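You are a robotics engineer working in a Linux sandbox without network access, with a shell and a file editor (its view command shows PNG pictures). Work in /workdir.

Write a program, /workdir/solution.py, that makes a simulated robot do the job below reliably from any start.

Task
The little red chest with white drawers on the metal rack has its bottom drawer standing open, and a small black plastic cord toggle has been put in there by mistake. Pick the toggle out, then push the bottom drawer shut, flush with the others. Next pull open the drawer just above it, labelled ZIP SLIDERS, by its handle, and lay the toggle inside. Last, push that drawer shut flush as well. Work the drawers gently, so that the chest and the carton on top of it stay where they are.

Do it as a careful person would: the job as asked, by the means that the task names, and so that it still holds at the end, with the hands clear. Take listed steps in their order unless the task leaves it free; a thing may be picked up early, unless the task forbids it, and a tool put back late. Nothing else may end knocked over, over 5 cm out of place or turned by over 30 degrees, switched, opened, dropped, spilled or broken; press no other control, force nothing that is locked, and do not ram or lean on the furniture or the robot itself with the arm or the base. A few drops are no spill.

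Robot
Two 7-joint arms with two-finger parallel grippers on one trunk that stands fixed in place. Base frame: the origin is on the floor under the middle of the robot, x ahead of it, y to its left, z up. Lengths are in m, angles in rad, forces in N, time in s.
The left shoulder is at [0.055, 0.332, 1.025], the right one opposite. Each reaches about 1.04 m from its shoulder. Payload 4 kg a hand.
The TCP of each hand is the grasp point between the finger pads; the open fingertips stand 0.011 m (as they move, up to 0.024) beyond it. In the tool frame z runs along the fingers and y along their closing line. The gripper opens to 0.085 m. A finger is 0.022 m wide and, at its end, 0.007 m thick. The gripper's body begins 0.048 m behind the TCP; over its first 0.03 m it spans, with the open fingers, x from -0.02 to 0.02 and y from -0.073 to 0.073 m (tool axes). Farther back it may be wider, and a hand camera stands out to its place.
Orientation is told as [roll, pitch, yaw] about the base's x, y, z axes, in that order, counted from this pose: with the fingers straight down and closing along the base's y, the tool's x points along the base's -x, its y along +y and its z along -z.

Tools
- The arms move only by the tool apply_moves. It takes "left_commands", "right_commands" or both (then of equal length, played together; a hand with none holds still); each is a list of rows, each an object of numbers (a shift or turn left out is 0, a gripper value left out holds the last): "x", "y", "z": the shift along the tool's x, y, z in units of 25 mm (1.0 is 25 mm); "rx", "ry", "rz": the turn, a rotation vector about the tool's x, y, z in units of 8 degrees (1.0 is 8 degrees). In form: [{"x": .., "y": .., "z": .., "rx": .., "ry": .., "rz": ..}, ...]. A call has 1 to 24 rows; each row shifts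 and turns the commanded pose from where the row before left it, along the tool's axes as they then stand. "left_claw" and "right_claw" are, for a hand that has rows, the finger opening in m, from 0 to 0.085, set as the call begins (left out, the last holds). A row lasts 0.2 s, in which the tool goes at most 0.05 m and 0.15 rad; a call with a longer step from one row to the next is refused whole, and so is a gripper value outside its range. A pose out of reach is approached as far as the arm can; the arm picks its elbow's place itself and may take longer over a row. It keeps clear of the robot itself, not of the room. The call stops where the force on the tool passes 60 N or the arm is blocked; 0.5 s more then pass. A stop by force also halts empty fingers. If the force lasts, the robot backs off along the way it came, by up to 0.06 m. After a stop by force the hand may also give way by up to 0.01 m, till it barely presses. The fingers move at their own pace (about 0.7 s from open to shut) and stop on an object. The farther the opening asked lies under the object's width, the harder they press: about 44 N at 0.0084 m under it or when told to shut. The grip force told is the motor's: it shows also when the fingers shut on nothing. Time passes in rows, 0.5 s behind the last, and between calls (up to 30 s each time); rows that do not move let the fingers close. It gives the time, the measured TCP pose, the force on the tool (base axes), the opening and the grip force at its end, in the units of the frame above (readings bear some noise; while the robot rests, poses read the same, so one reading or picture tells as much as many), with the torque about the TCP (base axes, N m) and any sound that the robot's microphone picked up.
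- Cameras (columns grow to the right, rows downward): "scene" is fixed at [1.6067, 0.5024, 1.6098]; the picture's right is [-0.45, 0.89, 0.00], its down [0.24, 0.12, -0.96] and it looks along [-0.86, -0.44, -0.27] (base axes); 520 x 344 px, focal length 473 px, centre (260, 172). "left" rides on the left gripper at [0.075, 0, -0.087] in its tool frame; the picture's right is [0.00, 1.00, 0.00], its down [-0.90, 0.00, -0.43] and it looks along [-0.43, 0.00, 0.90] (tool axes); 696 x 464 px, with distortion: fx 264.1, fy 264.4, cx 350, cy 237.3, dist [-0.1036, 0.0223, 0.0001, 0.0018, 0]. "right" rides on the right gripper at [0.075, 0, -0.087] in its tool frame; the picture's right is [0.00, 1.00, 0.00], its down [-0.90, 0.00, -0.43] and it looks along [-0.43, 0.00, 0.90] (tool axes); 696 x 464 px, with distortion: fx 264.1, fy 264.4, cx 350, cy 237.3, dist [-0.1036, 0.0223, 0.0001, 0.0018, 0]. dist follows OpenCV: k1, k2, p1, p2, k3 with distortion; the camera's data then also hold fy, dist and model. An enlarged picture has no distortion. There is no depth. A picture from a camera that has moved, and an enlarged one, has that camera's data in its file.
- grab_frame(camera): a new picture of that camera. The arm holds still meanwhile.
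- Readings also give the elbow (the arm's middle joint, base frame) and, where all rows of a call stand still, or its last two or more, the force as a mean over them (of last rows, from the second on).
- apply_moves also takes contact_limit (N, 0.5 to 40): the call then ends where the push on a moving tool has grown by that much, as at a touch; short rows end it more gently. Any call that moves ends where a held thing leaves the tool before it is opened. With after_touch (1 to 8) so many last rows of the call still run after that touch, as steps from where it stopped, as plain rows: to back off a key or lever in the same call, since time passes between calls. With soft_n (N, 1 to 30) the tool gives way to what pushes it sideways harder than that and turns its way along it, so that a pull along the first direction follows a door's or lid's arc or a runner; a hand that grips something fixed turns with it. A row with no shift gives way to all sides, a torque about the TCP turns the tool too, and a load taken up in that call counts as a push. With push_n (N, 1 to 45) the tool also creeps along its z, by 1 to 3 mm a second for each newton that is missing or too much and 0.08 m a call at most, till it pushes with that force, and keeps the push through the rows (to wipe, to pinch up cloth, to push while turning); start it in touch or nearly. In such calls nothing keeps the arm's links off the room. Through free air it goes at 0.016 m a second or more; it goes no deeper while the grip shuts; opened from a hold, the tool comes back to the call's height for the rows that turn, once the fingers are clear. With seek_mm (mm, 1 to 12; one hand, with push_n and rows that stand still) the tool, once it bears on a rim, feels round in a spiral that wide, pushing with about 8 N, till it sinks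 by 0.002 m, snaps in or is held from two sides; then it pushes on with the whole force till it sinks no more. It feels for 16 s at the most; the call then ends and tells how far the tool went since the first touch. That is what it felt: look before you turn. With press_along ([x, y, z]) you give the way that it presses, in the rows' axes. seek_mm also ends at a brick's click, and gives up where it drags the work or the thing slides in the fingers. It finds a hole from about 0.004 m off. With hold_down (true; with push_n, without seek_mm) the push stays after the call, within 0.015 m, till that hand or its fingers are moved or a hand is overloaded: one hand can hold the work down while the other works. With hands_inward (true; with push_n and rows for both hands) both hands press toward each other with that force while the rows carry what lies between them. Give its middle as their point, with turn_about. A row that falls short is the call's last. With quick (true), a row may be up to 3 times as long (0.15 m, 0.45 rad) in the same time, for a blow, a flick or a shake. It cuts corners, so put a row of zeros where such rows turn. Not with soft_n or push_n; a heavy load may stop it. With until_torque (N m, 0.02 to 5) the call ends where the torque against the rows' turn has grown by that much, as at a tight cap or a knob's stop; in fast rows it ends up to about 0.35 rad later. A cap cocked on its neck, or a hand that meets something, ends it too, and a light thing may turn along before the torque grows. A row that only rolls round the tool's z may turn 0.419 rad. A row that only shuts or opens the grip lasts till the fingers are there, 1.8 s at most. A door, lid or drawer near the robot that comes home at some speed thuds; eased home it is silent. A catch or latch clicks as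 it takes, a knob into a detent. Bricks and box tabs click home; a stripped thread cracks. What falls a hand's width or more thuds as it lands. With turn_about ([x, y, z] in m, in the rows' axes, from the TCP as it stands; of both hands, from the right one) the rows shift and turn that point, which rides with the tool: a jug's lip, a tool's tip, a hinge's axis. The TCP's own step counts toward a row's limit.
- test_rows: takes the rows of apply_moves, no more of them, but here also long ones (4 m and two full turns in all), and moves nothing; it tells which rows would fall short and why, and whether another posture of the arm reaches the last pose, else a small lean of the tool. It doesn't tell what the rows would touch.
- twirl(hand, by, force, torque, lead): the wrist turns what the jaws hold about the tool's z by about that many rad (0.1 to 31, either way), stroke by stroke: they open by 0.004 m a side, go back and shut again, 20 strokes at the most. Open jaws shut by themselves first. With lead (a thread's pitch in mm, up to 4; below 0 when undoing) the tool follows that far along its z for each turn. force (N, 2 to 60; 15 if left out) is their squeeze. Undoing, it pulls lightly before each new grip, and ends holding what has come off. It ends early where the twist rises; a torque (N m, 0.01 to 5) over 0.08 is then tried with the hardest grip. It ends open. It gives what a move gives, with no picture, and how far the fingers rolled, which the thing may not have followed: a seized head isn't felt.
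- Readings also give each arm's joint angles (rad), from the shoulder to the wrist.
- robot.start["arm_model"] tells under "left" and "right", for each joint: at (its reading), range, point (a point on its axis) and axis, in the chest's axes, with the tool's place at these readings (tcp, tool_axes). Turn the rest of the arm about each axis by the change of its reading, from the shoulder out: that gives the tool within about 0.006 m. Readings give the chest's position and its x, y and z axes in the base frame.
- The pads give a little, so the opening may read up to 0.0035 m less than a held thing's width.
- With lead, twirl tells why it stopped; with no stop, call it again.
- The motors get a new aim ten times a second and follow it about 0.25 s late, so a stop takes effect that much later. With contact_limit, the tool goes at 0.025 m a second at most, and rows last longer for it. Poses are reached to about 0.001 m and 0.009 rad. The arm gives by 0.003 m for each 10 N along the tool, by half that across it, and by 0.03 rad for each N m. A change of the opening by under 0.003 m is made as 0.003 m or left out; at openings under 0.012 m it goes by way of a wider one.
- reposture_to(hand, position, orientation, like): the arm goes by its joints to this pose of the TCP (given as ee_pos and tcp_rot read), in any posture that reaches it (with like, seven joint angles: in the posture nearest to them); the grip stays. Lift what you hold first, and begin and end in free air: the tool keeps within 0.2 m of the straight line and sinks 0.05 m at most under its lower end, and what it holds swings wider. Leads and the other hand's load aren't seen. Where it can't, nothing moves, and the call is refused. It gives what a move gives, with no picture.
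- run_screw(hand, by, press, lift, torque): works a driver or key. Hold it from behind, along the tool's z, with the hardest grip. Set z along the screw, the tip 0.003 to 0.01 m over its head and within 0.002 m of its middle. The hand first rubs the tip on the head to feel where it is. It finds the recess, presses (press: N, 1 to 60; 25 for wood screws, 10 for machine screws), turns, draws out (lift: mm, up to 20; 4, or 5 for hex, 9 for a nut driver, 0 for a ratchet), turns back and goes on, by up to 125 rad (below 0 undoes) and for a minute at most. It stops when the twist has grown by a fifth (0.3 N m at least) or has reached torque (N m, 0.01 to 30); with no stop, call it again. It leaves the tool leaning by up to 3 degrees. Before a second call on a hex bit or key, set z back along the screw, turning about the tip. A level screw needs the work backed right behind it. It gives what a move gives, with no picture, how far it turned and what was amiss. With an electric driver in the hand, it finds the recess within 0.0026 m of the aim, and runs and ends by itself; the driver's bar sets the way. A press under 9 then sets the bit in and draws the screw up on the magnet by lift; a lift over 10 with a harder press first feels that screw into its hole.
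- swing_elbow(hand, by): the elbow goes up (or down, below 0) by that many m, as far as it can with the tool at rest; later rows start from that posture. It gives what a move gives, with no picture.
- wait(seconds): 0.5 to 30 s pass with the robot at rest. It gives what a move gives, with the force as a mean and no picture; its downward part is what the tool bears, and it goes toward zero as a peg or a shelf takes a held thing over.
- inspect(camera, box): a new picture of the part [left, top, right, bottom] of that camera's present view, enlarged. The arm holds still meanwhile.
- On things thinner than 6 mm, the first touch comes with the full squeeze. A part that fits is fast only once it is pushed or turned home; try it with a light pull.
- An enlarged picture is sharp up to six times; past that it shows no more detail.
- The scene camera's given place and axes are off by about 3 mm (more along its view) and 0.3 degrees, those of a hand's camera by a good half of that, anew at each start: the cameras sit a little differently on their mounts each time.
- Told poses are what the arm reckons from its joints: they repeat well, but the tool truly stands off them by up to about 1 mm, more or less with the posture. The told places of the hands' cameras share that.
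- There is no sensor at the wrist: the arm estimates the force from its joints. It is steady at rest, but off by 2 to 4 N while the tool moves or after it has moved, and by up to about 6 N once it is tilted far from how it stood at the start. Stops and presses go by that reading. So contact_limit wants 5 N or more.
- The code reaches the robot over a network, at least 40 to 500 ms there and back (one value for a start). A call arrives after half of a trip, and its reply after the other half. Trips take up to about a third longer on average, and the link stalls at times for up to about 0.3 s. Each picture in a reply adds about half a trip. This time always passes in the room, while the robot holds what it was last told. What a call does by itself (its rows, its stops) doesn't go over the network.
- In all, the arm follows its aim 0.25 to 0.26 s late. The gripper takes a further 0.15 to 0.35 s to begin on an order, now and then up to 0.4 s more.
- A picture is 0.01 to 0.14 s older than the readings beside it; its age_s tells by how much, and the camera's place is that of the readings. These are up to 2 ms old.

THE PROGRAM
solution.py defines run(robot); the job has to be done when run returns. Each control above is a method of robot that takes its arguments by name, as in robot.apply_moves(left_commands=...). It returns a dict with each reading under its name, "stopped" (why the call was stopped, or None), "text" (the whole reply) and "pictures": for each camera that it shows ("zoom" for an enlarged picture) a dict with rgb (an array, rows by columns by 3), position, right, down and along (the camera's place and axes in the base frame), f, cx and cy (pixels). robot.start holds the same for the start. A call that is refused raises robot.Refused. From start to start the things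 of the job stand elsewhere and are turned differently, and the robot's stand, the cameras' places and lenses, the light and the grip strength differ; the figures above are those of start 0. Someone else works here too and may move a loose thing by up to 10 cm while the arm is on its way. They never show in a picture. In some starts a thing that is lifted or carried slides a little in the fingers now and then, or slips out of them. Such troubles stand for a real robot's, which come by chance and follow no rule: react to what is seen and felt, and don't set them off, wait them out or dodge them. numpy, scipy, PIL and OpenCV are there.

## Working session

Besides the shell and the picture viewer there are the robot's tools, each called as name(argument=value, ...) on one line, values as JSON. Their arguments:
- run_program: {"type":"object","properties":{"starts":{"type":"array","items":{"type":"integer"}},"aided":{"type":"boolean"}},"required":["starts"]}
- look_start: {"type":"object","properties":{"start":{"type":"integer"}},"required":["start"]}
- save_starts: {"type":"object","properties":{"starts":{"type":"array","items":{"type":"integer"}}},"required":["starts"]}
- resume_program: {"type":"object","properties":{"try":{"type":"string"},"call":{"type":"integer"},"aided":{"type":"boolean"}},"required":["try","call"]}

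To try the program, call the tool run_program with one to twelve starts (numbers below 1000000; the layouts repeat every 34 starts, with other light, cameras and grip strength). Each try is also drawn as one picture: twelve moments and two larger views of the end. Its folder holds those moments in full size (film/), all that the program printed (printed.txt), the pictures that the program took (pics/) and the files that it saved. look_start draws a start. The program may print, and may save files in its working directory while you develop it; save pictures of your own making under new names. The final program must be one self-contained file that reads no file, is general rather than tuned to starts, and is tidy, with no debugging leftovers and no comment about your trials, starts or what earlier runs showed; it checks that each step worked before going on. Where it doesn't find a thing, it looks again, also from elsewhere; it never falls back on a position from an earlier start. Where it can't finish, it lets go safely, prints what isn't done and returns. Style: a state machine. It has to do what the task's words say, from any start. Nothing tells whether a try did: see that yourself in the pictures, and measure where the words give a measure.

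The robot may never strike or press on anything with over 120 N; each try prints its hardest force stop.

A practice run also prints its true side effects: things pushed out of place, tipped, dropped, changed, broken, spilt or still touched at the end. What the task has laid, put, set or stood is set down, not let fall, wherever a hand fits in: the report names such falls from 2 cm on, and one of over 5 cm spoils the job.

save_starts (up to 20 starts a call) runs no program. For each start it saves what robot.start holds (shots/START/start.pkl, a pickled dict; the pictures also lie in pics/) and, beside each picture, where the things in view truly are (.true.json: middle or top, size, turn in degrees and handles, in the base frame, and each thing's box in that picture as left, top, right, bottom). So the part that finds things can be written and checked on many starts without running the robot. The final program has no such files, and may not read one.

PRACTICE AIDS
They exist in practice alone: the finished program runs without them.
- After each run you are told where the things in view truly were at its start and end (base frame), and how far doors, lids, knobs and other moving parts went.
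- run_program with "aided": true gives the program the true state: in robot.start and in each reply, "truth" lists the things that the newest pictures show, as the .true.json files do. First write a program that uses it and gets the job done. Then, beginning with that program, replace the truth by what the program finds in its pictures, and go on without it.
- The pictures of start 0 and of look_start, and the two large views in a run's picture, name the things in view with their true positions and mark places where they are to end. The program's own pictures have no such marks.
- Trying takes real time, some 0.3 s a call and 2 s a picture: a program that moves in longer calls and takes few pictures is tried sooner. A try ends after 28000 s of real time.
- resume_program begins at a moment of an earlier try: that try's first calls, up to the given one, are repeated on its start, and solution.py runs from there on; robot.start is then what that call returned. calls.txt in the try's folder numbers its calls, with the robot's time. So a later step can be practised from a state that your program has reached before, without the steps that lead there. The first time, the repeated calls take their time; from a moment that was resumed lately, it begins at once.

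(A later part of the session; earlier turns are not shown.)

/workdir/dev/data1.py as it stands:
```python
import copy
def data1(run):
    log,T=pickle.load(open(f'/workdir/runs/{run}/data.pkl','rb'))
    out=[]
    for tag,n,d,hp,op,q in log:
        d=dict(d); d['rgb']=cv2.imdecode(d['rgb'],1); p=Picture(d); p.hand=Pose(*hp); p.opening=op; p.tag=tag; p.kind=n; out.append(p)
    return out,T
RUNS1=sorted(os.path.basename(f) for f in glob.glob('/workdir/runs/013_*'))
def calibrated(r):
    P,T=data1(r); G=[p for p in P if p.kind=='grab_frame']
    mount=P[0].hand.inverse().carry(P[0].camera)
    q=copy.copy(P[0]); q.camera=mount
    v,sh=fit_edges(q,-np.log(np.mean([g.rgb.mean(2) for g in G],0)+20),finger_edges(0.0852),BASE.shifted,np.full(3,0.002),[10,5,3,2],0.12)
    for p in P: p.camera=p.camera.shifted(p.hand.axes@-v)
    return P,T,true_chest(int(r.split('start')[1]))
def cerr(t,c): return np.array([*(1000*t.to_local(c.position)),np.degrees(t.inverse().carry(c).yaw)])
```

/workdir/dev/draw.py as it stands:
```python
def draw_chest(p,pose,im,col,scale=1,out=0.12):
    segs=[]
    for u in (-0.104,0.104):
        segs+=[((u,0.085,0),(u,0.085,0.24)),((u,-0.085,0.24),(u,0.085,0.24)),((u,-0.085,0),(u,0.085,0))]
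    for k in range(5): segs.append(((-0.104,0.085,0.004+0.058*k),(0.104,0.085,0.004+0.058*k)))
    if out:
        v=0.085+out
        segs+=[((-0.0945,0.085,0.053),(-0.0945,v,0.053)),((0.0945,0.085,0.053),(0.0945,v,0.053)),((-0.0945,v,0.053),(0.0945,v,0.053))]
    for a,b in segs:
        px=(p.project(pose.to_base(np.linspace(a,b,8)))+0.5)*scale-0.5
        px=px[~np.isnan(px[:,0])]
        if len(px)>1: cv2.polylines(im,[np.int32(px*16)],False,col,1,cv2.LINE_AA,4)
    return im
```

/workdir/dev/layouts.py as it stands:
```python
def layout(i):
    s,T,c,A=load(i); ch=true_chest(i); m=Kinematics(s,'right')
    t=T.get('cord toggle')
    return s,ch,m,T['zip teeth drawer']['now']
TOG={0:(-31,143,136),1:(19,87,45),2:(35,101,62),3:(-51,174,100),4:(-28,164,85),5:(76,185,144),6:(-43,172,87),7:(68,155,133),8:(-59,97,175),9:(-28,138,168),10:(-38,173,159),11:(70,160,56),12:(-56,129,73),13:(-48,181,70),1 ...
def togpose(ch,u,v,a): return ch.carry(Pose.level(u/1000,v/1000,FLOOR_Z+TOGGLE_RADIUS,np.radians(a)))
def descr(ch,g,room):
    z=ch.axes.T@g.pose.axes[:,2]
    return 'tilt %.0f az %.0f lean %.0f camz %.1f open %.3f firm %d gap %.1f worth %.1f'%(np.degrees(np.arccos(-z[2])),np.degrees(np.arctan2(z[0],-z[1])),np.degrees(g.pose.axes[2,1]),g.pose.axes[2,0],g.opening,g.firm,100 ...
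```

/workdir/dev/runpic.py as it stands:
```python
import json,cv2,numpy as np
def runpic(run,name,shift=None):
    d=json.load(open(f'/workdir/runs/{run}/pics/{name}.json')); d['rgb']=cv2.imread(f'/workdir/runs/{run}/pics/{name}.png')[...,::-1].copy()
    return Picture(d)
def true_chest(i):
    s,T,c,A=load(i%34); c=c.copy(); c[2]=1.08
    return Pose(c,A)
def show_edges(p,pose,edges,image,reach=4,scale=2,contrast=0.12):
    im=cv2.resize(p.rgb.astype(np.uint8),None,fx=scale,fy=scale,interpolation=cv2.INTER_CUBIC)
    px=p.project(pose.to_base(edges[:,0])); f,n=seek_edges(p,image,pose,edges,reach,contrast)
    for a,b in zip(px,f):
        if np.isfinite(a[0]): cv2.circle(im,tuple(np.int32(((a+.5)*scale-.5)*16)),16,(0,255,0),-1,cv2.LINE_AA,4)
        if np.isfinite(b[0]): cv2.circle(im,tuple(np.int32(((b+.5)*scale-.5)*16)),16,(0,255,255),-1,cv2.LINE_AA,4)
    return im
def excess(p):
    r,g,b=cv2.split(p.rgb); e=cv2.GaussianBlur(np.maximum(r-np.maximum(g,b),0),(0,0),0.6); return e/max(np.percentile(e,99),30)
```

```bash
cd /workdir; cat src/57_eye* src/60_plans*; cat dev/debug.py
```

```text
def finger_edges(opening):
    """The edges of the pads that the hand's camera sees against the room, in the tool frame."""
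    tip, half = fingertip(opening), PAD_HALF_WIDTH
    edges = []
    for side in (-1, 1):
        y = side * opening / 2
        edges += [
            edge_samples((-0.008, y, tip), (0.008, y, tip), (0, 0, 1), 10),
            edge_samples((-half, y, tip - 0.004), (-half, y, tip - 0.033), (-1, 0, 0), 14),
            edge_samples((half, y + side * 0.002, tip), (half, y + side * 0.006, tip), (0, 0, 1), 5)]
    return np.vstack(edges)


class Eye:
    """A hand's camera.  The open fingers in its pictures tell how it sits on its mount."""

    def __init__(self, arm):
        self.arm = arm
        self.on_hand = Picture(arm.robot.start["pictures"][arm.side])
        self.on_hand.camera = arm.pose.inverse().carry(self.on_hand.camera)
        self.shift = np.zeros(3)
        self.finger_images = []
        self.learn(self.on_hand)

    def learn(self, picture):
        if self.arm.opening < OPEN - 0.0006:
            return
        self.finger_images.append(picture.rgb.mean(axis=2))
        fingers, share = fit_edges(self.on_hand, -np.log(np.mean(self.finger_images, axis=0) + 20),
                                   finger_edges(self.arm.opening), BASE.shifted,
                                   [0.002] * 3, [10, 5, 3, 2], 0.12, glare=0.01)
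        if share > 0.75:
            self.shift = -fingers.position

    def corrected(self, picture):
        picture.camera = picture.camera.shifted(self.arm.pose.axes @ self.shift)
        return picture

    def look(self):
        picture = Picture(self.arm.robot.grab_frame(camera=self.arm.side)["pictures"][self.arm.side])
        self.learn(picture)
        return self.corrected(picture)

    def zoom(self, picture, point, radius):
        """An enlarged picture about a point of the present one; that one itself if out of view."""
        box = picture.box_around(point, radius)
        if box is None:
            return picture
        reply = self.arm.robot.inspect(camera=self.arm.side, box=box)
        return self.corrected(Picture(reply["pictures"]["zoom"]))


# ---------------------------------------------------------------- choosing poses

CAMERA_MOUNT = Pose(np.array([0.075, 0.0, -0.087]), turn("y", np.radians(-25.5)) @ turn("z", np.pi / 2))
TIP_GAP = 0.0013                            # between the fingers and the ground under the toggle
LEAST_GAP = 0.002                           # between the hand and the chest

Grasp = namedtuple("Grasp", "pose opening firm worth")
Drag = namedtuple("Drag", "pose opening stroke worth")


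def by_ease(paths, costs, model, room):
    """Those of the paths (lists of poses) that suit the arm, the easiest and cheapest first."""
    eases = np.array([model.elbow_choices(path, room)[2].min(axis=0).max() for path in paths])
    return [paths[k] for k in np.argsort(np.array(costs) - eases) if eases[k] > 0]


def viewing_poses(frame, spot, targets, hand, room):
    """Poses with the camera at a spot that show all the targets above the fingers."""
    paths, costs = [], []
    for tilt, yaw in grid(range(10, 111, 10), range(-75, 91, 15)):
        axes = hand_axes(tilt, yaw)
        x, y, z = (np.subtract(targets, spot) @ axes @ CAMERA_MOUNT.axes).T
        pose = frame.carry(Pose(spot - axes @ CAMERA_MOUNT.position, axes))
        if (np.all((abs(x) < z) & (-0.82 * z < y) & (y < 0.06 * z))
                and room.hand_clearance(pose, hand.opening) > 0.02):
            paths.append([pose])
            costs.append(0.3 * hand.pose.apart(pose)[1] + 0.6 * abs(x / z).max())
    return by_ease(paths, costs, hand.model, room)


def best_grasp_with(axes, toggle, room):
    """The best grasp, if any, of a lying toggle with one attitude of the hand.

    The toggle's frame has x along its axis; the hand's axes are given in that frame.
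    """
    sideways = unit(axes[:, 1] * [1, 1, 0])
    ahead = np.cross(UP, sideways)
    lengthwise, across = abs(sideways[:2])
    width = round(TOGGLE_LENGTH * lengthwise + 2 * TOGGLE_RADIUS * across, 3)
    skew = np.degrees(np.arcsin(min(lengthwise, across)))
    tip = fingertip(width)
    pad = outline([(-PAD_HALF_WIDTH, 0, 0), (-PAD_HALF_WIDTH, 0, tip),
                   (PAD_HALF_WIDTH, 0, tip), (PAD_HALF_WIDTH, 0, 0)], 0.001) @ axes.T
    best = None
    for play in (0.014, 0.008):
        opening = width + play
        height = TIP_GAP - TOGGLE_RADIUS - min((finger_points(w) @ axes[2]).min() for w in (opening, width))
        depths = -(height + pad[:, 2] + width / 2 * abs(axes[2, 1]))    # of the higher pad, under the axis
        if depths.max() < (0.0022 if across > lengthwise else 0.001):
            continue
        stretch = pad[depths > 0] @ ahead
        leeway = (np.ptp(stretch) / 2 + (0.005 if across > lengthwise else 0.0)) * max(1 - skew / 30, 0)
        offsets = grid(np.arange(-4, 5) * 0.003, np.array([-1, 0, 1]) * (play / 2 - 0.002))
        offsets = offsets[abs(offsets[:, 0]) <= leeway + 0.001]
        middle = (height * UP - stretch.mean() * ahead
                  + height * axes[2, 1] / (sideways @ axes[:, 1]) * -sideways)
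        places = toggle.to_base(middle + offsets @ [ahead, sideways])
        gaps = room.clearances_at(places, toggle.axes @ axes, opening, 0.008)
        for place, (along, aside), gap in zip(places, abs(offsets), gaps):
            worth = (3 * min(gap / 0.004, 1) + gap / 0.008 + depths.max() / 0.0045 + (play / 2 - aside) / 0.007
                     - (skew / 22) ** 2 - along / 0.012 - 2 * abs(axes[2, 1]))
            if gap > LEAST_GAP and (best is None or worth > best.worth):
                firm = gap > 0.0032 and depths.max() > 0.003 and along < 0.7 * leeway + 0.001
                best = Grasp(Pose(place, toggle.axes @ axes), opening, firm, worth)
    return best


def suiting_the_arm(attitudes, toggle, room, model, plan_with):
    """The plans for those attitudes of the hand at the toggle that suit the arm, the best first."""
    poses = [toggle.carry(Pose(np.zeros(3), axes)).backed(0.03) for axes in attitudes]
    eases = model.elbow_choices(poses, room)[2].max(axis=1)
    plans = [(plan_with(axes), ease) for axes, pose, ease in zip(attitudes, poses, eases)
             if ease and room.hand_clearance(pose, 0.01) > -0.012]
    return sorted((plan._replace(worth=plan.worth + 0.7 * np.sqrt(ease)) for plan, ease in plans if plan),
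                  key=lambda plan: -plan.worth)


def toggle_grasps(toggle, room, model):
    """Ways to take the toggle that suit the arm, the best first."""
    yaws = grid(range(0, 360, 90), range(-20, 21, 10)).sum(axis=1)
    attitudes = [hand_axes(tilt, yaw) for yaw, tilt in grid(yaws, range(-60, 61, 8))]
    return suiting_the_arm(attitudes, toggle, room, model, lambda axes: best_grasp_with(axes, toggle, room))


def best_drag_with(axes, toggle, goal, room):
    """The best way, if any, to draw the toggle toward a goal under the lowest edge of the shut fingertips."""
    way = (goal - toggle.position) * [1, 1, 0]
    strokes = np.array([length * turn("z", bearing) @ unit(way) for length, bearing in grid(
        [0.008, 0.016, 0.028, 0.045], np.radians(range(-60, 61, 20)))])
    gains = np.linalg.norm(way) - np.linalg.norm(way - strokes, axis=1)
    corners = grid([-PAD_HALF_WIDTH, PAD_HALF_WIDTH], [-PAD_THICKNESS, PAD_THICKNESS], [fingertip(0.0)]) @ axes.T
    edge = corners[corners[:, 2] < corners[:, 2].min() + 0.0005]
    half = (edge[-1] - edge[0]) / 2
    offsets = grid([0.0, -0.004, 0.004, -0.008, 0.008], [0.0, -0.4, 0.4, -0.8, 0.8])   # along the toggle, along the edge
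    places = toggle.to_base([0, 0, TOGGLE_RADIUS] - edge.mean(axis=0) + offsets @ [[1, 0, 0], half])
    gaps = room.clearances_at(places, toggle.axes @ axes, 0.0, 0.008)
    merits = min(abs(half[1]) / 0.005, 1) - abs(offsets) @ [100, 0.5]
    chosen = np.argmax(merits + 4 * np.minimum(gaps / 0.005, 1))
    if gaps[chosen] < LEAST_GAP:
        return None
    pose = Pose(places[chosen], toggle.axes @ axes)
    passed = pose.position + np.linspace(0, 1, 5)[:, None, None] * strokes
    gaps = room.clearances_at(passed.reshape(-1, 3), pose.axes, 0.0, 0.008).reshape(5, -1).min(axis=0)
    worths = np.where((gaps > LEAST_GAP) & (gains > 0.003),
                      4 * np.minimum(gaps / 0.005, 1) + gaps / 0.008 + gains / 0.015, -np.inf)
    return Drag(pose, 0.0, strokes[worths.argmax()], worths.max() + merits[chosen]) if worths.max() > 0 else None


def toggle_drags(toggle, goal, room, model):
    """Ways to draw the toggle toward a goal that suit the arm, the best first."""
    attitudes = [hand_axes(*angles) for angles in grid(
        [0, 10, 20, 30, 38, 44, 48, 52, 56, 60], range(0, 360, 10), range(0, 360, 90))]
    return suiting_the_arm(attitudes, toggle, room, model, lambda axes: best_drag_with(axes, toggle, goal, room))


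def ways_down(pose, opening, room, model, height):
    """Paths (far, near, pose) that bring the fingers down from free air, the best first."""
    sideways = unit(pose.axes[:, 1] * [1, 1, 0])
    ways = [UP + slant * turn("z", bearing) @ sideways
            for slant, bearing in np.vstack([[0, 0], grid([0.3, 0.6, 1.0, 1.5], np.radians(range(0, 360, 45)))])]
    near = max((pose.shifted(0.013 * way) for way in ways if opening < EMPTY or abs(way @ sideways) < 0.01),
               key=lambda end: (room.clearances(pose, end, opening).clip(max=0.008).mean()
                                + 0.001 * unit(pose.position - end.position) @ pose.axes[:, 2]))
    paths, costs = [], []
    for way in ways:
        far = near.shifted((height + 0.005) * way)
        gaps = room.clearances(near, far, opening)
        if gaps[-1] > 0.015 and gaps.min() > min(gaps[0], 0.004) - 0.0005:
            paths.append([far, near, pose])
            costs.append(1.5 * unit(way) @ pose.axes[:, 2] - 150 * gaps.clip(max=0.012).mean())
    return by_ease(paths, costs, model, room)


def resting_poses(ground, offsets, held, opening, room, model):
    """Poses that set a held toggle on the ground at one of some offsets, the best first."""
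    ends = held.to_base(grid([-TOGGLE_LENGTH / 2, TOGGLE_LENGTH / 2], [0], [0]))
    paths, costs = [], []
    for tilt, yaw in grid(range(-54, 55, 6), range(0, 360, 10)):
        axes = hand_axes(tilt, yaw)
        lowest = min((ends @ axes[2]).min() - TOGGLE_RADIUS, (finger_points(0.016) @ axes[2]).min())
        fall = held.position @ axes[2] - TOGGLE_RADIUS - lowest
        places = ground.to_base(offsets) - (axes @ held.position) * [1, 1, 0] - lowest * UP
        gaps = room.clearances_at(places, axes, opening, 0.012)
        faults = 100 * (fall - gaps) + 10 * np.linalg.norm(offsets, axis=1)
        for k in np.argsort(faults)[:4]:
            if gaps[k] > 0.0035 and fall < 0.012:
                paths.append([Pose(places[k], axes), Pose(places[k] + 0.04 * UP, axes)])
                costs.append(faults[k])
    return [path[0] for path in by_ease(paths, costs, model, room)]


def pushing_paths(chest, level, out, room, model):
    """Straight paths of the shut fingers that end with their tips on the shut drawer's face."""
    paths, costs = [], []
    for tilt, yaw in grid([60, 70, 80], range(-30, 51, 10)):
        axes = hand_axes(tilt, yaw)
        hand = finger_points(0.0) @ axes.T
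        contact = np.array([-0.045 if yaw >= 0 else 0.045, FRONT, level * PITCH + 0.04])
        end = chest.carry(Pose(contact - hand[hand[:, 1].argmin()], axes))
        if room.hand_clearance(end.shifted(0.008 * chest.axes[:, 1]), 0.0) > 0.0075:
            paths.append([end.shifted((out + 0.03) * chest.axes[:, 1]), end])
            costs.append(abs(yaw) / 100 + abs(tilt - 70) / 100)
    return by_ease(paths, costs, model, room)


def pulling_paths(chest, level, out, goal, room, model):
    """Paths (before, on the tab, pulled, clear) for fingers above and below a drawer's tab."""
    paths, costs = [], []
    for yaw in range(-45, 51, 5):
        axes = hand_axes(90, yaw, roll=90 if yaw >= 0 else -90)
        corner = PAD_HALF_WIDTH * abs(axes[1, 0])
        tip = np.array([0.004 * axes[0, 2], FRONT + out + 0.004 + corner, level * PITCH + TAB_Z - 0.0004])
        grip = chest.carry(Pose(tip - fingertip(0.0) * axes[:, 2], axes))
        if room.hand_clearance(grip, TAB_OPENING) > 0.003:
            paths.append([grip.shifted(way * chest.axes[:, 1]) for way in (0.045, 0.0, goal - out, goal - out + 0.045)])
            costs.append(abs(yaw) / 100)
    return by_ease(paths, costs, model, room)


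# ======== practice only
import time as _time, traceback as _tb, pickle as _pk
_run=run
def run(robot):
    np.set_printoptions(precision=4,suppress=True,linewidth=200)
    G=globals(); S={'T':{}, 'calls':0,'job':None}; LOG=open('log.txt','w'); NOTES=[]
    def say(*a): print(*a,file=LOG,flush=True)
    def note(*a): say(*a); NOTES.append(' '.join(map(str,a)).strip())
    def upd(r):
        for t in r.get('truth') or []: S['T'][t['name']]=t
    upd(robot.start)
    def tchest():
        d=S['T'].get('zip ends drawer')
        if d is None: return None
        ax=unit(d['axis']); c=np.array(d['centre'])-ax*(d['now']+0.006); c[2]=1.08
        return Pose(c,np.c_[[ax[1],-ax[0],0],ax,UP])
    mm=lambda v:np.round(1000*np.asarray(v,float),1).tolist()
    class R:
        Refused=robot.Refused; start=robot.start
        def __getattr__(s,n):
            def f(**k):
                prev=S.get('last',robot.start)
                try: r=getattr(robot,n)(**k)
                except robot.Refused as e:
                    S['calls']+=1; note('    REFUSED#%d'%S['calls'],n,e); say(k,S['job'].hand.joints); raise
                S['calls']+=1; upd(r)
                if 't' in r and 'right_joint angles' in r: S['last']=r
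                if n=='reposture_to':
                    h=k['hand']+'_joint angles'; a,b,c=np.array(prev[h]),np.array(k['like']),np.array(r[h]); dt=r['t']-prev['t']
                    if dt>3 or abs(b-c).max()>0.08:
                        (note if dt>6 or abs(b-c).max()>0.3 else say)('    repost#%d %.1fs off %.2f'%(S['calls'],dt,abs(b-c).max())); say('      from',a.round(2),'like',b.round(2),'got',c.round(2))
                        if dt>6: say(r['text'][:600])
                if r.get('stopped'): (say if k.get('contact_limit')==8 and 'force' in r['stopped'] else note)('    stop#%d'%S['calls'],str(r['stopped'])[-70:],r.get('right_ft_force'))
                for l in r['text'].splitlines():
                    if 'heard' in l: note('    #%d'%S['calls'],l[:80])
                return r
            return f
    def wrap(o,name,after):
        f=G[name] if o is None else getattr(o,name)
        def g(*a,**k):
            r=f(*a,**k); after(r,*a,**k); return r
        g.__name__=name
        if o is None: G[name]=g
        else: setattr(o,name,g)
    seq=[]
    def state(name):
        f=getattr(Job,name)
        def g(self):
            S['job']=self; seq.append(STATES[name])
            say('%s #%d t=%.0f'%(name,S['calls'],self.hand.reading['t']))
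            return f(self)
        g.__name__=name; setattr(Job,name,g)
    for n in STATES: state(n)
    def cerr(c):
        t=tchest()
        if t is None: return 'at %s yaw %.2f'%(mm(c.position),np.degrees(c.yaw))
        return 'err %s yaw %.2f'%(mm(t.to_local(c.to_base((0,FRONT,0)))-(0,FRONT,0)),np.degrees(t.inverse().carry(c).yaw))
    wrap(None,'search_chest',lambda r,*a:say('  search %.2f'%r[1],cerr(r[0])))
    wrap(None,'fit_chest',lambda r,p,g,l,d,y:d!=0.012 and (note if r[1]<0.8 else say)('  chest share %.2f'%r[1],cerr(r[0])))
    wrap(None,'fit_rim',lambda r,p,c,l,o:note('  no rim #%d'%S['calls']) if r is c else say('  rim',cerr(r)))
    def dout(r,p,c,l,e,d):
        t=S['T'].get(['zip teeth drawer','zip sliders drawer'][l],{}).get('now')
        (note if r is None or d>0.02 else say)('  out',None if r is None else mm(r),'expected',mm(e),'true',t,'' if d<0.02 else 'wide')
    wrap(None,'drawer_out',dout)
    def tog(r,p,place):
        j=S['job']; t=S['T'].get('cord toggle')
        if r is None: say('  toggle none #%d at'%S['calls'],mm(j.ground.to_local(place)),'true',t and mm(j.ground.to_local(t['centre'])))
        else: say('  toggle #%d'%S['calls'],j.site,mm(j.ground.to_local(r.position)[:2]),'%.0f'%(np.degrees(r.yaw-j.ground.yaw)%180),*(('err',mm(j.ground.axes.T@(r.position-t['centre'])),'%.0f'%((np.degrees(r.yaw)-t['yaw'])%180-90),'tilt',t['tilt']) if t else ()))
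    wrap(None,'fit_toggle',tog)
    def grasp(r,j):
        g=j.plan; z=j.ground.axes.T@g.pose.axes[:,2]
        say('  plan tilt %.0f az %.0f xz %.1f yz %.1f open %.3f gap %.1f'%(np.degrees(np.arccos(-z[2])),np.degrees(np.arctan2(z[0],-z[1])),*g.pose.axes[2,:2],g.opening,1000*j.room.hand_clearance(g.pose,g.opening)),*(('stroke',mm(g.stroke@j.ground.axes)[:2]) if hasattr(g,'stroke') else ('firm',g.firm)),'eye',mm(j.eye.shift))
    wrap(Job,'reach_for_toggle',grasp)
    wrap(Arm,'drive',lambda r,a,sh,step:say('  drive',mm(np.linalg.norm(sh)),'F',a.read('ft_force').round(1)))
    wrap(Arm,'press_down',lambda r,a,m:say('  pressed to',mm(a.pose.position-S['job'].plan.pose.position),'F',a.read('ft_force').round(1),'#%d'%S['calls']))
    wrap(Job,'touch_table',lambda r,j,p:say('  touch',r and mm(r),'table z %.4f'%j.table.position[2]))
    wrap(Arm,'set_fingers',lambda r,a,o:o==0 and a.opening>0.001 and say('  shut to',mm(a.opening)))
    def gl(r,a,t,*x,**k):
        d,an=a.pose.apart(t)
        if r and (d>0.002 or an>0.03): (note if d>0.007 or an>0.05 else say)('    short#%d'%S['calls'],mm(a.pose.position-t.position),round(an,3),a.joints.round(2))
    wrap(Arm,'glide',gl)
    try: _run(R())
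    finally:
        print(''.join(seq),'cpu %.0f'%_time.process_time(),'; '.join(NOTES)[:500]); LOG.close()
STATES={'find_table':'','make_room':'','find_chest':'','look_at_chest':'c','find_toggle':'f','reach_for_toggle':'r','take_toggle':'T','drag_toggle':'D','lay_toggle':'L','shut_drawer':'S','open_drawer':'O'}
```

```bash
cd /workdir; cat src/20_pic* src/25_edges* src/30_chest* src/35_measure* src/40_toggle* src/45_table*; cat dev/env.py; cat /tmp/t9.py
```

```text
# ---------------------------------------------------------------- pictures

class Picture:
    """An image together with its camera."""

    def __init__(self, data):
        self.rgb = np.asarray(data["rgb"], np.float32)
        self.camera = Pose(np.array(data["position"]),
                           np.column_stack([data["right"], data["down"], data["along"]]))
        self.focal = np.array([data["f"], data.get("fy", data["f"])])
        self.centre = np.array([data["cx"], data["cy"]]) - 0.5
        self.distortion = data.get("dist", np.zeros(5))

    def project(self, points):
        """Pixels of base-frame points; NaN for those out of the lens's field."""
        local = self.camera.to_local(points)
        depth = np.where(local[..., 2] > 0.02, local[..., 2], np.nan)
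        x, y = local[..., 0] / depth, local[..., 1] / depth
        k1, k2, p1, p2, k3 = self.distortion
        r2 = x * x + y * y
        gain = np.where(r2 < 4.0, 1 + r2 * (k1 + r2 * (k2 + r2 * k3)), np.nan)
        bent = np.stack([x * gain + 2 * p1 * x * y + p2 * (r2 + 2 * x * x),
                         y * gain + 2 * p2 * x * y + p1 * (r2 + 2 * y * y)], -1)
        return bent * self.focal + self.centre

    def read(self, image, points):
        return sample(image, self.project(points))

    def box_around(self, point, radius):
        """The pixel box about a point, for an enlarged picture; None if out of view."""
        pixel = self.project(point)
        size = np.array(self.rgb.shape[1::-1])
        half = self.focal[0] * radius / np.linalg.norm(point - self.camera.position)
        half = np.minimum(half * size / size[1], size / 2 - 1)
        if not np.all((pixel > 0) & (pixel < size)):
            return None
        pixel = np.clip(pixel, half, size - half)
        return [int(v) for v in (*(pixel - half), *(pixel + half))]

    def darkness(self):
        """On a log scale, so that contrasts are alike in light and in shadow; burnt-out white counts extra."""
        burnt = np.clip(cv2.GaussianBlur(self.rgb.mean(axis=2), (0, 0), 0.8), 215, 250) - 215
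        return -np.log(cv2.GaussianBlur(self.rgb.max(axis=2), (0, 0), 0.6) + 8 * burnt + 12)

    def redness(self):
        """Near 1 on red, 0 on white, grey and black."""
        red, green, blue = cv2.split(self.rgb)
        return np.clip((red - np.maximum(green, blue)) / (red + 15), 0, 1)


def sample(image, pixels):
    """Values of a one-channel image between its pixels; NaN outside."""
    height, width = image.shape
    x, y = pixels[..., 0], pixels[..., 1]
    inside = (x >= 0) & (x < width - 1) & (y >= 0) & (y < height - 1)
    x, y = np.where(inside, x, 0), np.where(inside, y, 0)
    i, j = y.astype(int), x.astype(int)
    a, b = y - i, x - j
    value = ((1 - a) * ((1 - b) * image[i, j] + b * image[i, j + 1])
             + a * ((1 - b) * image[i + 1, j] + b * image[i + 1, j + 1]))
    return np.where(inside, value, np.nan)


def edge_samples(start, end, outward, count):
    """Rows of (point, direction along the edge, direction off the surface) for one edge."""
    points = np.linspace(start, end, count)
    along = unit(np.subtract(end, start))
    return np.stack(np.broadcast_arrays(points, along, np.asarray(outward, float)), 1)


def seek_edges(picture, image, frame, edges, reach, contrast):
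    """Where the image falls most steeply across the edges, within `reach` pixels of them.

    Gives the pixels that were found (NaN for none) and the edges' normals in the picture.
    """
    points, along, outward = edges[:, 0], edges[:, 1], edges[:, 2]
    pixels, ahead, beyond = (picture.project(frame.to_base(points + 0.001 * step))
                             for step in (0, along, outward))
    tangent = (ahead - pixels) / np.linalg.norm(ahead - pixels, axis=1, keepdims=True)
    normal = tangent[:, ::-1] * [1, -1]
    normal *= np.sign(((beyond - pixels) * normal).sum(axis=1, keepdims=True))
    offsets = np.arange(-reach - 1, reach + 1.01, 0.25)
    line = pixels[:, None] + offsets[:, None] * normal[:, None]
    profile = np.mean([sample(image, line + k * tangent[:, None]) for k in (-1, 0, 1)], axis=0)
    fall = np.nan_to_num(profile[:, :-8] - profile[:, 8:])
    offsets = offsets[4:-4]
    peak = fall.argmax(axis=1)
    height = fall.max(axis=1)
    weight = np.clip(fall - 0.6 * height[:, None], 0, None) * (abs(offsets - offsets[peak, None]) < 2)
    middle = (weight * offsets).sum(axis=1) / (weight.sum(axis=1) + 1e-9)
    middle[(height < contrast) | (peak == 0) | (peak == len(offsets) - 1)] = np.nan
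    return pixels + middle[:, None] * normal, normal


def fit_edges(picture, image, edges, place, spread, reaches, contrast, glare=1.0):
    """Fit the frame `place(values)` so that its edges lie on those in the image.

    `spread` tells how far each value may be from 0, and `glare` by how many pixels all the
    edges may seem to be pushed in or out.  Gives the frame and the share of the edges in view that fit.
    """
    spread = np.append(spread, glare)
    values = np.zeros(len(spread))
    for reach in reaches:
        pixels, normals = seek_edges(picture, image, place(values[:-1]), edges, reach, contrast)

        def misses(trial):
            expected = picture.project(place(trial[:-1]).to_base(edges[:, 0]))
            return ((expected - pixels) * normals).sum(axis=1) + trial[-1]

        values = least_squares(lambda trial: np.append(np.nan_to_num(misses(trial)), trial / spread),
                               values, x_scale=spread, loss="cauchy", f_scale=reach / 4).x
    frame = place(values[:-1])
    in_view = np.isfinite(picture.read(image, frame.to_base(edges[:, 0]))).sum()
    fitting = np.nan_to_num(abs(misses(values)), nan=np.inf) < reaches[-1] / 2.5
    return frame, fitting.sum() / max(in_view, len(edges) / 2)

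# ---------------------------------------------------------------- finding the chest

def chest_patches():
    """Spots on the chest, as (points, outward normal, weight of red, weight of white)."""
    across = np.linspace(-0.075, 0.075, 4)
    heights = np.linspace(0.03, 0.21, 4)
    depths = np.linspace(-0.06, 0.06, 3)
    post = HALF_WIDTH - RAIL / 2
    return [
        (grid([-post, post], [FRONT], heights), (0, 1, 0), 1.0, 0.0),
        (grid(across, [FRONT], RAIL / 2 + PITCH * np.arange(1, 5)), (0, 1, 0), 1.0, 0.0),
        (grid([-0.08, -0.055, 0.055, 0.08], [FRONT], 0.031 + PITCH * np.arange(1, 4)),
         (0, 1, 0), -1.0, 1.0),
        (grid([HALF_WIDTH], depths, heights[1:]), (1, 0, 0), 0.3, 0.0),
        (grid([-HALF_WIDTH], depths, heights[1:]), (-1, 0, 0), 0.3, 0.0),
        (grid(across, FRONT + np.array([0.03, 0.06, 0.09]), [RIM_Z - 0.01]), (0, 0, 1), -1.0, 0.7),
        (grid([-0.125, 0.125], [FRONT + 0.04], heights[:1]), (0, 0, 1), -0.5, 0.0),
        (grid(across, [0.0, 0.05], [HEIGHT + 0.05]), (0, 0, 1), -1.0, 0.0),
    ]


def chest_likeness(picture, red, white, places):
    """How much each of the places (rows of x, y, yaw) looks like the chest."""
    cos, sin = np.cos(places[:, 2:]), np.sin(places[:, 2:])

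    def turned(u, v, z):
        return np.stack(np.broadcast_arrays(cos * u - sin * v, sin * u + cos * v, z), -1)

    foot = np.column_stack([places[:, :2], np.full(len(places), SHELF_HEIGHT)])[:, None]
    score = np.zeros(len(places))
    for points, normal, red_weight, white_weight in chest_patches():
        spots = foot + turned(*points.T)
        sight = picture.camera.position - spots.mean(axis=1)
        facing = (turned(*normal)[:, 0] * sight).sum(axis=1) / np.linalg.norm(sight, axis=1)
        values = np.nan_to_num(picture.read(red_weight * red + white_weight * white, spots))
        score += np.clip(8 * facing - 0.5, 0, 1) * values.mean(axis=1)
    return score


def search_chest(picture, places, step):
    """The likeliest pose of the chest among or near the given places, and its score."""
    red = np.clip((picture.redness() - 0.2) / 0.4, 0, 1)
    value = picture.rgb.max(axis=2)
    grey = np.clip(2.0 - 5.0 * (value - picture.rgb.min(axis=2)) / (value + 10), 0, 1)
    white = grey * np.clip(value / np.percentile(value, 90), 0, 1) ** 2
    distance = np.linalg.norm([*places[:, :2].mean(axis=0), SHELF_HEIGHT] - picture.camera.position)
    while True:
        blur = max(0.4, 0.25 * step * picture.focal[0] / distance)
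        maps = [cv2.GaussianBlur(image, (0, 0), blur) for image in (red, white)]
        scores = np.concatenate([chest_likeness(picture, *maps, part)
                                 for part in np.array_split(places, len(places) // 5000 + 1)])
        order = np.argsort(-scores)
        if step < 0.002:
            x, y, yaw = places[order[0]]
            return Pose.level(x, y, SHELF_HEIGHT, yaw), scores[order[0]]
        kept = places[order[:400 if step > 0.008 else 60]]
        step /= 2
        nudges = step * grid([-1, 0, 1], [-1, 0, 1], [-8, 0, 8])
        places = np.unique(np.round(kept[:, None] + nudges, 5).reshape(-1, 3), axis=0)


def places_within_reach(picture, shoulder):
    """Places where something red shows and a chest would face the shoulder."""
    span = np.arange(-1.0, 1.0, 0.02)
    places = grid(shoulder[0] + span, shoulder[1] + span, np.arange(-np.pi, np.pi, 0.16))
    away = shoulder[:2] - places[:, :2]
    ahead = away[:, 1] * np.cos(places[:, 2]) - away[:, 0] * np.sin(places[:, 2])
    distance = np.linalg.norm(away, axis=1)
    places = places[(ahead > FRONT) & (distance > 0.22) & (distance < 1.0)]
    middles = np.column_stack([places[:, :2], np.full(len(places), SHELF_HEIGHT + HEIGHT / 2)])
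    return places[picture.read(cv2.dilate(picture.redness(), np.ones((41, 41))), middles) > 0.4]


def chest_edges(levels):
    """The edges of the red frame round the given drawers."""
    inner, recess = HALF_WIDTH - RAIL, FRONT - 0.001
    edges = []
    for base, side in grid(PITCH * np.array(levels), [-1, 1]):
        edges += [
            edge_samples((side * inner, recess, base + 0.016), (side * inner, recess, base + 0.048),
                         (-side, 0, 0), 8),
            edge_samples((side * 0.035, FRONT, base + PITCH), (side * 0.088, FRONT, base + PITCH), -UP, 7),
            edge_samples((side * 0.035, recess, base + RAIL), (side * 0.085, recess, base + RAIL), UP, 7)]
    return np.vstack(edges)


def fit_chest(picture, guess, levels, doubt, yaw_doubt):
    """The chest's pose from the edges of its frame, and the share of them that fit.

    `levels` are the drawers round which the frame shows; the doubts tell how far off the guess may be.
    """
    red, green, blue = cv2.split(picture.rgb)
    excess = cv2.GaussianBlur(np.maximum(red - np.maximum(green, blue), 0), (0, 0), 0.6)
    scale = picture.focal[0] / np.linalg.norm(picture.camera.position - guess.position)

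    def place(values):
        return guess.carry(Pose.level(*values))

    reaches = np.maximum(scale * doubt * np.array([1, 0.6, 0.3, 0.15]), 2.5).round()
    return fit_edges(picture, excess / max(np.percentile(excess, 99), 30), chest_edges(levels),
                     place, [2 * doubt, 2 * doubt, doubt, yaw_doubt], reaches, 0.12)


def fit_rim(picture, chest, level, out):
    """The chest's pose, refined by the rim of its open drawer as it shows from above."""
    top, face = level * PITCH + RIM_Z - 0.0008, FRONT + out
    edges = []
    for side, way in grid([-1, 1], [-1, 1]):
        u, v = side * (INNER_HALF_WIDTH + WALL / 2) + way * WALL / 2, face - WALL / 2 + way * WALL / 2
        edges += [edge_samples((u, FRONT + 0.015, top), (u, face - 0.008, top), (way, 0, 0), 20),
                  edge_samples((side * 0.003, v, top), (side * 0.083, v, top), (0, way, 0), 14)]

    def place(values):
        return chest.carry(Pose.level(*values))

    fitted, share = fit_edges(picture, -picture.darkness(), np.vstack(edges), place,
                              [0.003, 0.003, 0.002, 0.02], [6, 4, 2.5, 2], 0.04)
    return fitted if share > 0.65 else chest


def lettering(picture, image, chest, level, out, rows):
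    """A square-on view of a drawer's label, were the drawer that far out; rows are heights."""
    points = grid([FRONT + out], level * PITCH + LABEL_Z + rows, np.linspace(-0.03, 0.03, 120))
    return picture.read(image, chest.to_base(points[:, [2, 0, 1]])).reshape(len(rows), -1)


def drawer_out(picture, chest, level, expected, doubt):
    """How far a drawer stands out, by where its label's lettering shows; or None."""
    darkness = picture.darkness()
    rows = np.arange(-0.009, 0.0091, 0.00025)

    def likeness(out):
        label = lettering(picture, darkness, chest, level, out, rows)
        margin = np.maximum(label[rows > 0.0065].mean(axis=0), label[rows < -0.0065].mean(axis=0))
        ink = (label[abs(rows) < 0.004].mean(axis=0) - margin).reshape(4, -1)
        return np.nan_to_num(np.minimum(ink.mean(axis=1), 2 * ink.std(axis=1)).min())

    out = max(np.arange(max(expected - doubt, -0.003), expected + doubt, 0.0007), key=likeness)
    if likeness(out) < 0.08:
        return None
    for _ in range(2):
        rise = np.gradient(lettering(picture, picture.rgb.max(axis=2), chest, level, out, rows).mean(axis=1))
        lines = []
        for side in (-1, 1):
            slope = side * rise * (abs(rows - side * 0.005) < 0.003)
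            weight = np.maximum(slope - 0.5 * slope.max(), 0) * (abs(rows - rows[slope.argmax()]) < 0.001)
            lines.append((weight * rows).sum() / (weight.sum() + 1e-9))
        sight = chest.to_local(picture.camera.position) - (0, FRONT + out, level * PITCH + LABEL_Z)
        out -= np.mean(lines) * sight[1] / sight[2]
    return out if np.isfinite(out) else None


# ---------------------------------------------------------------- finding the toggle

def toggle_edges(toggle, picture):
    """The outline that a lying toggle shows to a camera, in the toggle's frame."""
    angles = np.radians(np.arange(0, 360, 15))
    skin = np.vstack([np.column_stack([np.full(len(angles), x), r * np.cos(angles), r * np.sin(angles)])
                      for x, r in TOGGLE_PROFILE])
    local = picture.camera.to_local(toggle.to_base(skin))
    hull = cv2.convexHull(np.float32(1000 * local[:, :2] / local[:, 2:]), returnPoints=False)[:, 0]
    corners = skin[np.append(hull, hull[0])]
    lengths = np.append(0, np.linalg.norm(np.diff(corners, axis=0), axis=1).cumsum())
    steps = np.linspace(0, lengths[-1], 60, endpoint=False)
    points = np.column_stack([np.interp(steps, lengths, column) for column in corners.T])
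    return np.stack([points, unit(np.roll(points, -1, 0) - np.roll(points, 1, 0)), unit(points)], 1)


def dark_spots(picture, ground, us, vs):
    """Places of small dark things on a level ground, within the given ranges, the nearest to its origin first."""
    us, vs = (np.arange(low, high, 0.001) for low, high in (us, vs))
    darkness = picture.darkness()
    size = int(0.035 * picture.focal[0] / np.linalg.norm(
        ground.to_base([us.mean(), vs.mean(), 0]) - picture.camera.position)) | 1
    spots = darkness - cv2.morphologyEx(darkness, cv2.MORPH_OPEN, np.ones((size, size)))
    places = ground.to_base(grid(us, vs, [TOGGLE_RADIUS])).reshape(len(us), len(vs), 3)
    score = cv2.GaussianBlur(np.nan_to_num(picture.read(spots, places)), (0, 0), 3.5)
    peaks = (score == cv2.dilate(score, np.ones((21, 21)))) & (score > 0.4)
    return sorted(places[peaks], key=lambda place: np.linalg.norm(place - ground.position))


def fit_toggle(picture, place):
    """The toggle's frame (x along its axis) near a place, or None if it isn't there."""
    darkness = picture.darkness()
    shifts = grid(*[np.arange(-0.006, 0.0061, 0.001)] * 2, [0])
    best, guess = -np.inf, None
    for yaw in np.radians(np.arange(0, 360, 10)):
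        frame = Pose.level(*place, yaw)
        rim = toggle_edges(frame, picture)[:, 0]
        inner, outer = (picture.read(darkness, frame.to_base(share * rim) + shifts[:, None])
                        for share in (0.85, 1.15))
        score = np.nan_to_num(inner - outer).clip(max=1.0).mean(axis=1)
        if score.max() > best:
            best, guess = score.max(), frame.shifted(shifts[score.argmax()])

    def placed(values):
        return guess.carry(Pose.level(values[0], values[1], 0.0, values[2]))

    scale = picture.focal[0] / np.linalg.norm(place - picture.camera.position)
    reaches = np.maximum(scale * np.array([0.002, 0.0012, 0.0012]), 2).round()
    toggle, share = fit_edges(picture, darkness, toggle_edges(guess, picture), placed,
                              [0.004, 0.004, 0.3], reaches, 0.08)
    return toggle if best > 0.3 and share > 0.6 else None


# ---------------------------------------------------------------- finding the table

def shows_wood(picture, places):
    """Which of the places show as pale, bare wood."""
    red, green, blue = cv2.split(cv2.GaussianBlur(picture.rgb, (0, 0), 1.5) + 1)
    level = picture.read(green, places)
    bright = 0.65 * np.nanpercentile(level, 90)
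    yellow = (green - blue) / red
    usual = np.median(picture.read(yellow, places)[level > bright])
    even = np.hypot(*np.gradient(np.log(green))) < 0.03
    wood = even & (green > bright) & (green > 0.65 * red) & ((yellow > 0.5 * usual) | (green > 240))
    return picture.read(wood, places) > 0.5


def free_table_spot(pictures, shoulder):
    """A place on the table, well inside its edges and near the shoulder; or None."""
    cell = 0.005
    span = np.arange(-1.2, 1.2, cell)
    places = grid(shoulder[0] + span, shoulder[1] + span, [TABLE_HEIGHT]).reshape(len(span), -1, 3)
    reach = np.linalg.norm(places[..., :2] - shoulder[:2], axis=2)
    wood = np.any([shows_wood(picture, places) for picture in pictures], axis=0) & (reach < 1.15)
    inside = cell * distance_transform_edt(wood)
    _, patches = cv2.connectedComponents(np.uint8(inside > 0.08))
    cost = reach + 4 * np.maximum(0.135 - inside, 0)
    cost[patches != patches.flat[inside.argmax()]] = np.inf
    if inside.max() < 0.135 or cost.min() > 0.87:
        return None
    return places.reshape(-1, 3)[cost.argmin()]
import sys,time,os,glob; sys.path.insert(0,'/workdir/dev')
from truth import *
for f in sorted(glob.glob('/workdir/src/*.py')): exec(compile(open(f).read(),f,'exec'))
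exec(open('/workdir/dev/draw.py').read())
np.set_printoptions(precision=3,suppress=True,linewidth=200)
exec(open('/workdir/dev/runpic.py').read())
exec(open('/workdir/dev/data1.py').read())
exec(open('/workdir/dev/layouts.py').read())
exec(open('/workdir/dev/data2.py').read())
exec(open('/workdir/dev/env.py').read())
class H: pass
for i in range(int(sys.argv[1]),34,2):
    s,ch,m,out=layout(i); t0=time.time(); sh=ch.to_local(m.shoulder)
    h=H(); h.model=m; h.opening=OPEN; h.pose=m.tool
    def first(paths,room):
        for k,p in enumerate(itertools.islice(paths,12)):
            if m.posture_for(p,room,m.rest) is not None: return k,p
        return 'X',None
    def att(p):
        if p is None: return '--'
        z=ch.axes.T@p.axes[:,2]; return 't%.0f/a%.0f'%(np.degrees(np.arccos(-z[2])),np.degrees(np.arctan2(z[0],-z[1])))
    line='%2d sh %.2f %.2f'%(i,*sh[:2])
    for lv,o in ((0,out),(1,0.117)):
        room=chest_room(ch,m.shoulder,lv,o)
        P=pushing_paths(ch,lv,o,chest_room(ch,m.shoulder,lv),m); k,p=first(P,room); line+=' push %s/%d %s'%(k,len(P),att(p and p[0]))
    room=chest_room(ch,m.shoulder,1,0.0); P=pulling_paths(ch,1,0.0,PULLED,room,m); k,p=first(P,room); line+=' pull %s/%d %s'%(k,len(P),att(p and p[0]))
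    o=0.115; room=chest_room(ch,m.shoulder,1,o); ground=ch.carry(Pose.level(0,FRONT+o/2,PITCH+FLOOR_Z,0))
    tg=Pose.level(0.5,-0.1,0.762,0.3); troom=Room((BASE,[(ANY,ANY,(-1,0.72))])); G=toggle_grasps(tg,troom,m)
    for g in (G[0],next(g for g in G if abs(g.opening-G[0].opening)>0.005)):
        op=g.opening-0.004
        P=resting_poses(ground,grid([-0.04, 0, 0.04], [-0.024, -0.012, 0, 0.012], [0]),g.pose.inverse().carry(tg),op,room,m)
        k,p=first((w for q in P for w in ways_down(q,op,room,m,0.05)[:2]),room)
        line+=' lay%.0f %s/%d %s'%(1000*op,k,len(P),att(p and p[2]))+(' g%.0f %s'%(1000*room.hand_clearance(p[2],op),(1000*ground.to_local(p[2].position)).round()[:2]) if p else '')
    print(line,'%.0fs'%(time.time()-t0),flush=True)
```

```bash
cd /workdir; ls runs | tail -40; grep -l "left the tool" runs/*/log.txt runs/*/printed.txt runs/*/calls.txt 2>/dev/null | head -30; cat runs/024_start43/log.txt | tail -40
```

```text
013_start110
013_start114
013_start117
013_start119
013_start121
013_start127
013_start129
013_start130
013_start132
014_start4
015_start4
016_start21
016_start23
016_start32
016_start5
017_start0
018_start0
019_start0
020_start1
020_start21
020_start28
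020_start31
020_start32
020_start8
021_start28
022_start28
023_start28
024_start28
024_start36
024_start37
024_start40
024_start41
024_start43
024_start44
024_start45
024_start46
024_start47
024_start48
024_start8
025_start43
runs/020_start32/log.txt
runs/024_start43/log.txt
runs/010_start0/printed.txt
runs/020_start32/printed.txt
runs/024_start43/printed.txt
      from [-1.98 -0.79 -1.66  1.12 -0.    1.52 -1.19] like [-2.09 -0.74 -1.77  0.88  0.21  1.49 -1.09] got [-2.09 -0.76 -1.71  0.88  0.15  1.49 -1.06]
  rim err [-1.0, 0.6, -0.8] yaw -0.09
  toggle none #148 at [-16.0, 50.9, 6.0] true [289.3, 389.0, -704.2]
  toggle none #149 at [88.0, -27.1, 6.0] true [289.3, 389.0, -704.2]
  toggle none #150 at [61.0, -76.1, 6.0] true [289.3, 389.0, -704.2]
  toggle none #151 at [88.0, 44.9, 6.0] true [289.3, 389.0, -704.2]
    repost#152 6.4s off 0.01
      from [-2.55 -0.46 -2.26  0.77 -0.04  1.9  -1.13] like [-2.32 -0.56 -2.28  0.79  0.04  1.49 -0.62] got [-2.31 -0.56 -2.27  0.79  0.04  1.48 -0.61]
t: 326.4
left_ee_pos: [0.1598, 0.6403, 1.2251]
left_tcp_rot: [-0.002, 0.003, 1.252]
left_ft_force: [-1.6, 0.3, 1.9]
left_wrist_torque: [-0.07, -0.42, -0.03]
left_grip_width: 0.0851
left_grasp_force: 0.0
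left_joint angles: [-2.281, 0.255, -1.4, 1.194, 0.262, 1.895, 2.862]
left_elbow: [-0.0131, 0.399, 1.4339]
right_ee_pos: [0.6369, -0.2024, 1.2426]
right_tcp_rot: [0.138, 0.639, 2.707]
right_ft_force: [0.7, -0.1, -0.4]
right_wrist_torque: [-0.09, -0.06, 0.1]
right_grip_width: 0.0851
right_grasp_force: 0.1
right_joint angles: [-2.314, -0.557, -2.269, 0.792, 0.035, 1.485, -0.614]
right_elbow: [0.20
  toggle none #156 at [-99.0, 101.0, 6.0] true [-503.3, 24.1, -311.4]
  toggle none #157 at [140.0, 79.0, 6.0] true [-503.3, 24.1, -311.4]
  toggle none #158 at [130.0, 99.0, 6.0] true [-503.3, 24.1, -311.4]
  toggle none #159 at [12.0, 176.0, 6.0] true [-503.3, 24.1, -311.4]
  toggle none #162 at [-84.0, 112.0, 6.0] true [-503.3, 24.1, -311.4]
  toggle none #163 at [199.0, -13.0, 6.0] true [-503.3, 24.1, -311.4]
  toggle none #164 at [131.0, 152.0, 6.0] true [-503.3, 24.1, -311.4]
  toggle none #165 at [-139.0, 175.0, 6.0] true [-503.3, 24.1, -311.4]
  toggle none #168 at [-49.0, 132.0, 6.0] true [-503.3, 24.1, -311.4]
  toggle none #169 at [89.0, 126.0, 6.0] true [-503.3, 24.1, -311.4]
  toggle none #170 at [-11.0, 166.0, 6.0] true [-503.3, 24.1, -311.4]
  toggle none #171 at [-83.0, 163.0, 6.0] true [-503.3, 24.1, -311.4]
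  toggle none #174 at [108.0, 149.0, 6.0] true [-503.3, 24.1, -311.4]
  toggle none #175 at [190.0, -26.0, 6.0] true [-503.3, 24.1, -311.4]
  toggle none #176 at [97.0, 170.0, 6.0] true [-503.3, 24.1, -311.4]
```

```bash
cd /workdir; grep -n -B14 -A3 "left the tool" runs/024_start43/log.txt | cut -c1-220; echo ------; grep -n -B14 -A8 "left the tool" runs/020_start32/log.txt | cut -c1-220; echo; grep -n "left the tool" runs/010_start0/printed.txt | cut -c1-200; grep -h "shut to" runs/02[04]*/log.txt | sort | uniq -c
```

```text
81-left_ft_force: [-0.8, -1.8, 0.3]
82-left_wrist_torque: [0.27, -0.1, -0.12]
83-left_grip_width: 0.0851
84-left_grasp_force: 0.1
85-left_joint angles: [-2.281, 0.255, -1.4, 1.194, 0.262, 1.895, 2.862]
86-left_elbow: [-0.013, 0.3991, 1.433]
87-right_ee_pos: [0.4894, 0.2036, 0.978]
88-right_tcp_rot: [-0.178, -0.278, 1.725]
89-right_ft_force: [-0.5, 2.0, -1.3]
90-right_wrist_torque: [-0.27, -0.13, -0.1]
91-right_grip_width: 0.0
92-right_grasp_force: 29.0
93-right_joint angles: [-1.868, -0.988, -1.866, 1.028, -1.173, 1.428, -1.744]
94-right_elbow: [0.1512
95:    stop#113 e held thing left the tool; the commanded pose is now the measured one [-0.5, 2.0, -1.3]
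96-    #113 heard: thud, thud
97-    repost#120 2.6s off 0.08
98-      from [-2.26 -0.16 -1.97  1.01 -0.31  1.86  1.68] like [-2.5  -0.5  -2.11  0.84 -0.    1.71  2.18] got [-2.48 -0.52 -2.02  0.84 -0.06  1.71  2.21]
------
44-  shut to 5.9
45-    short#98 [-0.7, -3.0, 0.0] 0.009 [-2.12 -1.48 -1.23  1.1  -0.13  1.42 -2.79]
46-  drive 118.0 F [-0.3 -6.9  0.2]
47-    short#101 [0.6, 3.0, -0.5] 0.002 [-2.12 -1.48 -1.22  0.94 -0.13  1.58 -2.8 ]
48-  chest share 1.00 err [-0.3, 0.2, -0.5] yaw -0.18
49-  out 115.0 expected 117.6 true 0.1167 
50-find_toggle #106 t=197
51-  toggle #112 table [0.8, -1.3] 131 err [0.1, -0.4, -0.9] -0 tilt 0
52-reach_for_toggle #112 t=207
53-  plan tilt 28 az -49 xz 0.5 yz 0.0 open 0.036 gap 32.3 firm True eye [0.6, -2.0, -0.4]
54-take_toggle #118 t=224
55-    stop#120 ommanded pose now lies on the row's line, as far along as the tool got [0.4, -0.4, 0.6]
56-  touch -1.8 table z 0.7561
57-  shut to 21.9
58:    stop#124 e held thing left the tool; the commanded pose is now the measured one [0.4, -1.5, -1.2]
59-    #124 heard: thud
60-find_toggle #125 t=236
61-  toggle #129 table [79.0, 100.0] 104 err [0.0, -0.1, -0.9] -1 tilt 0
62-reach_for_toggle #129 t=241
63-  plan tilt 4 az -76 xz -0.1 yz 0.0 open 0.036 gap 32.4 firm True eye [0.1, -2.0, 0.3]
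64-take_toggle #135 t=258
65-    stop#137 ommanded pose now lies on the row's line, as far along as the tool got [-0.1, -0.3, 0.7]
66-  touch -2.0 table z 0.7561

17:    stop#38 stopped in row 3 (right hand): the held thing left the tool; the commanded pose is now the [0.5, 0.2, -2.0]
      2   shut to 11.8
      3   shut to 11.9
      3   shut to 12.0
      3   shut to 12.1
      1   shut to 21.8
      4   shut to 21.9
      7   shut to 22.0
      7   shut to 22.1
      1   shut to 22.4
      1   shut to 22.6
      1   shut to 23.7
      7   shut to 5.9
      3   shut to 6.0
      5   shut to 6.1
```

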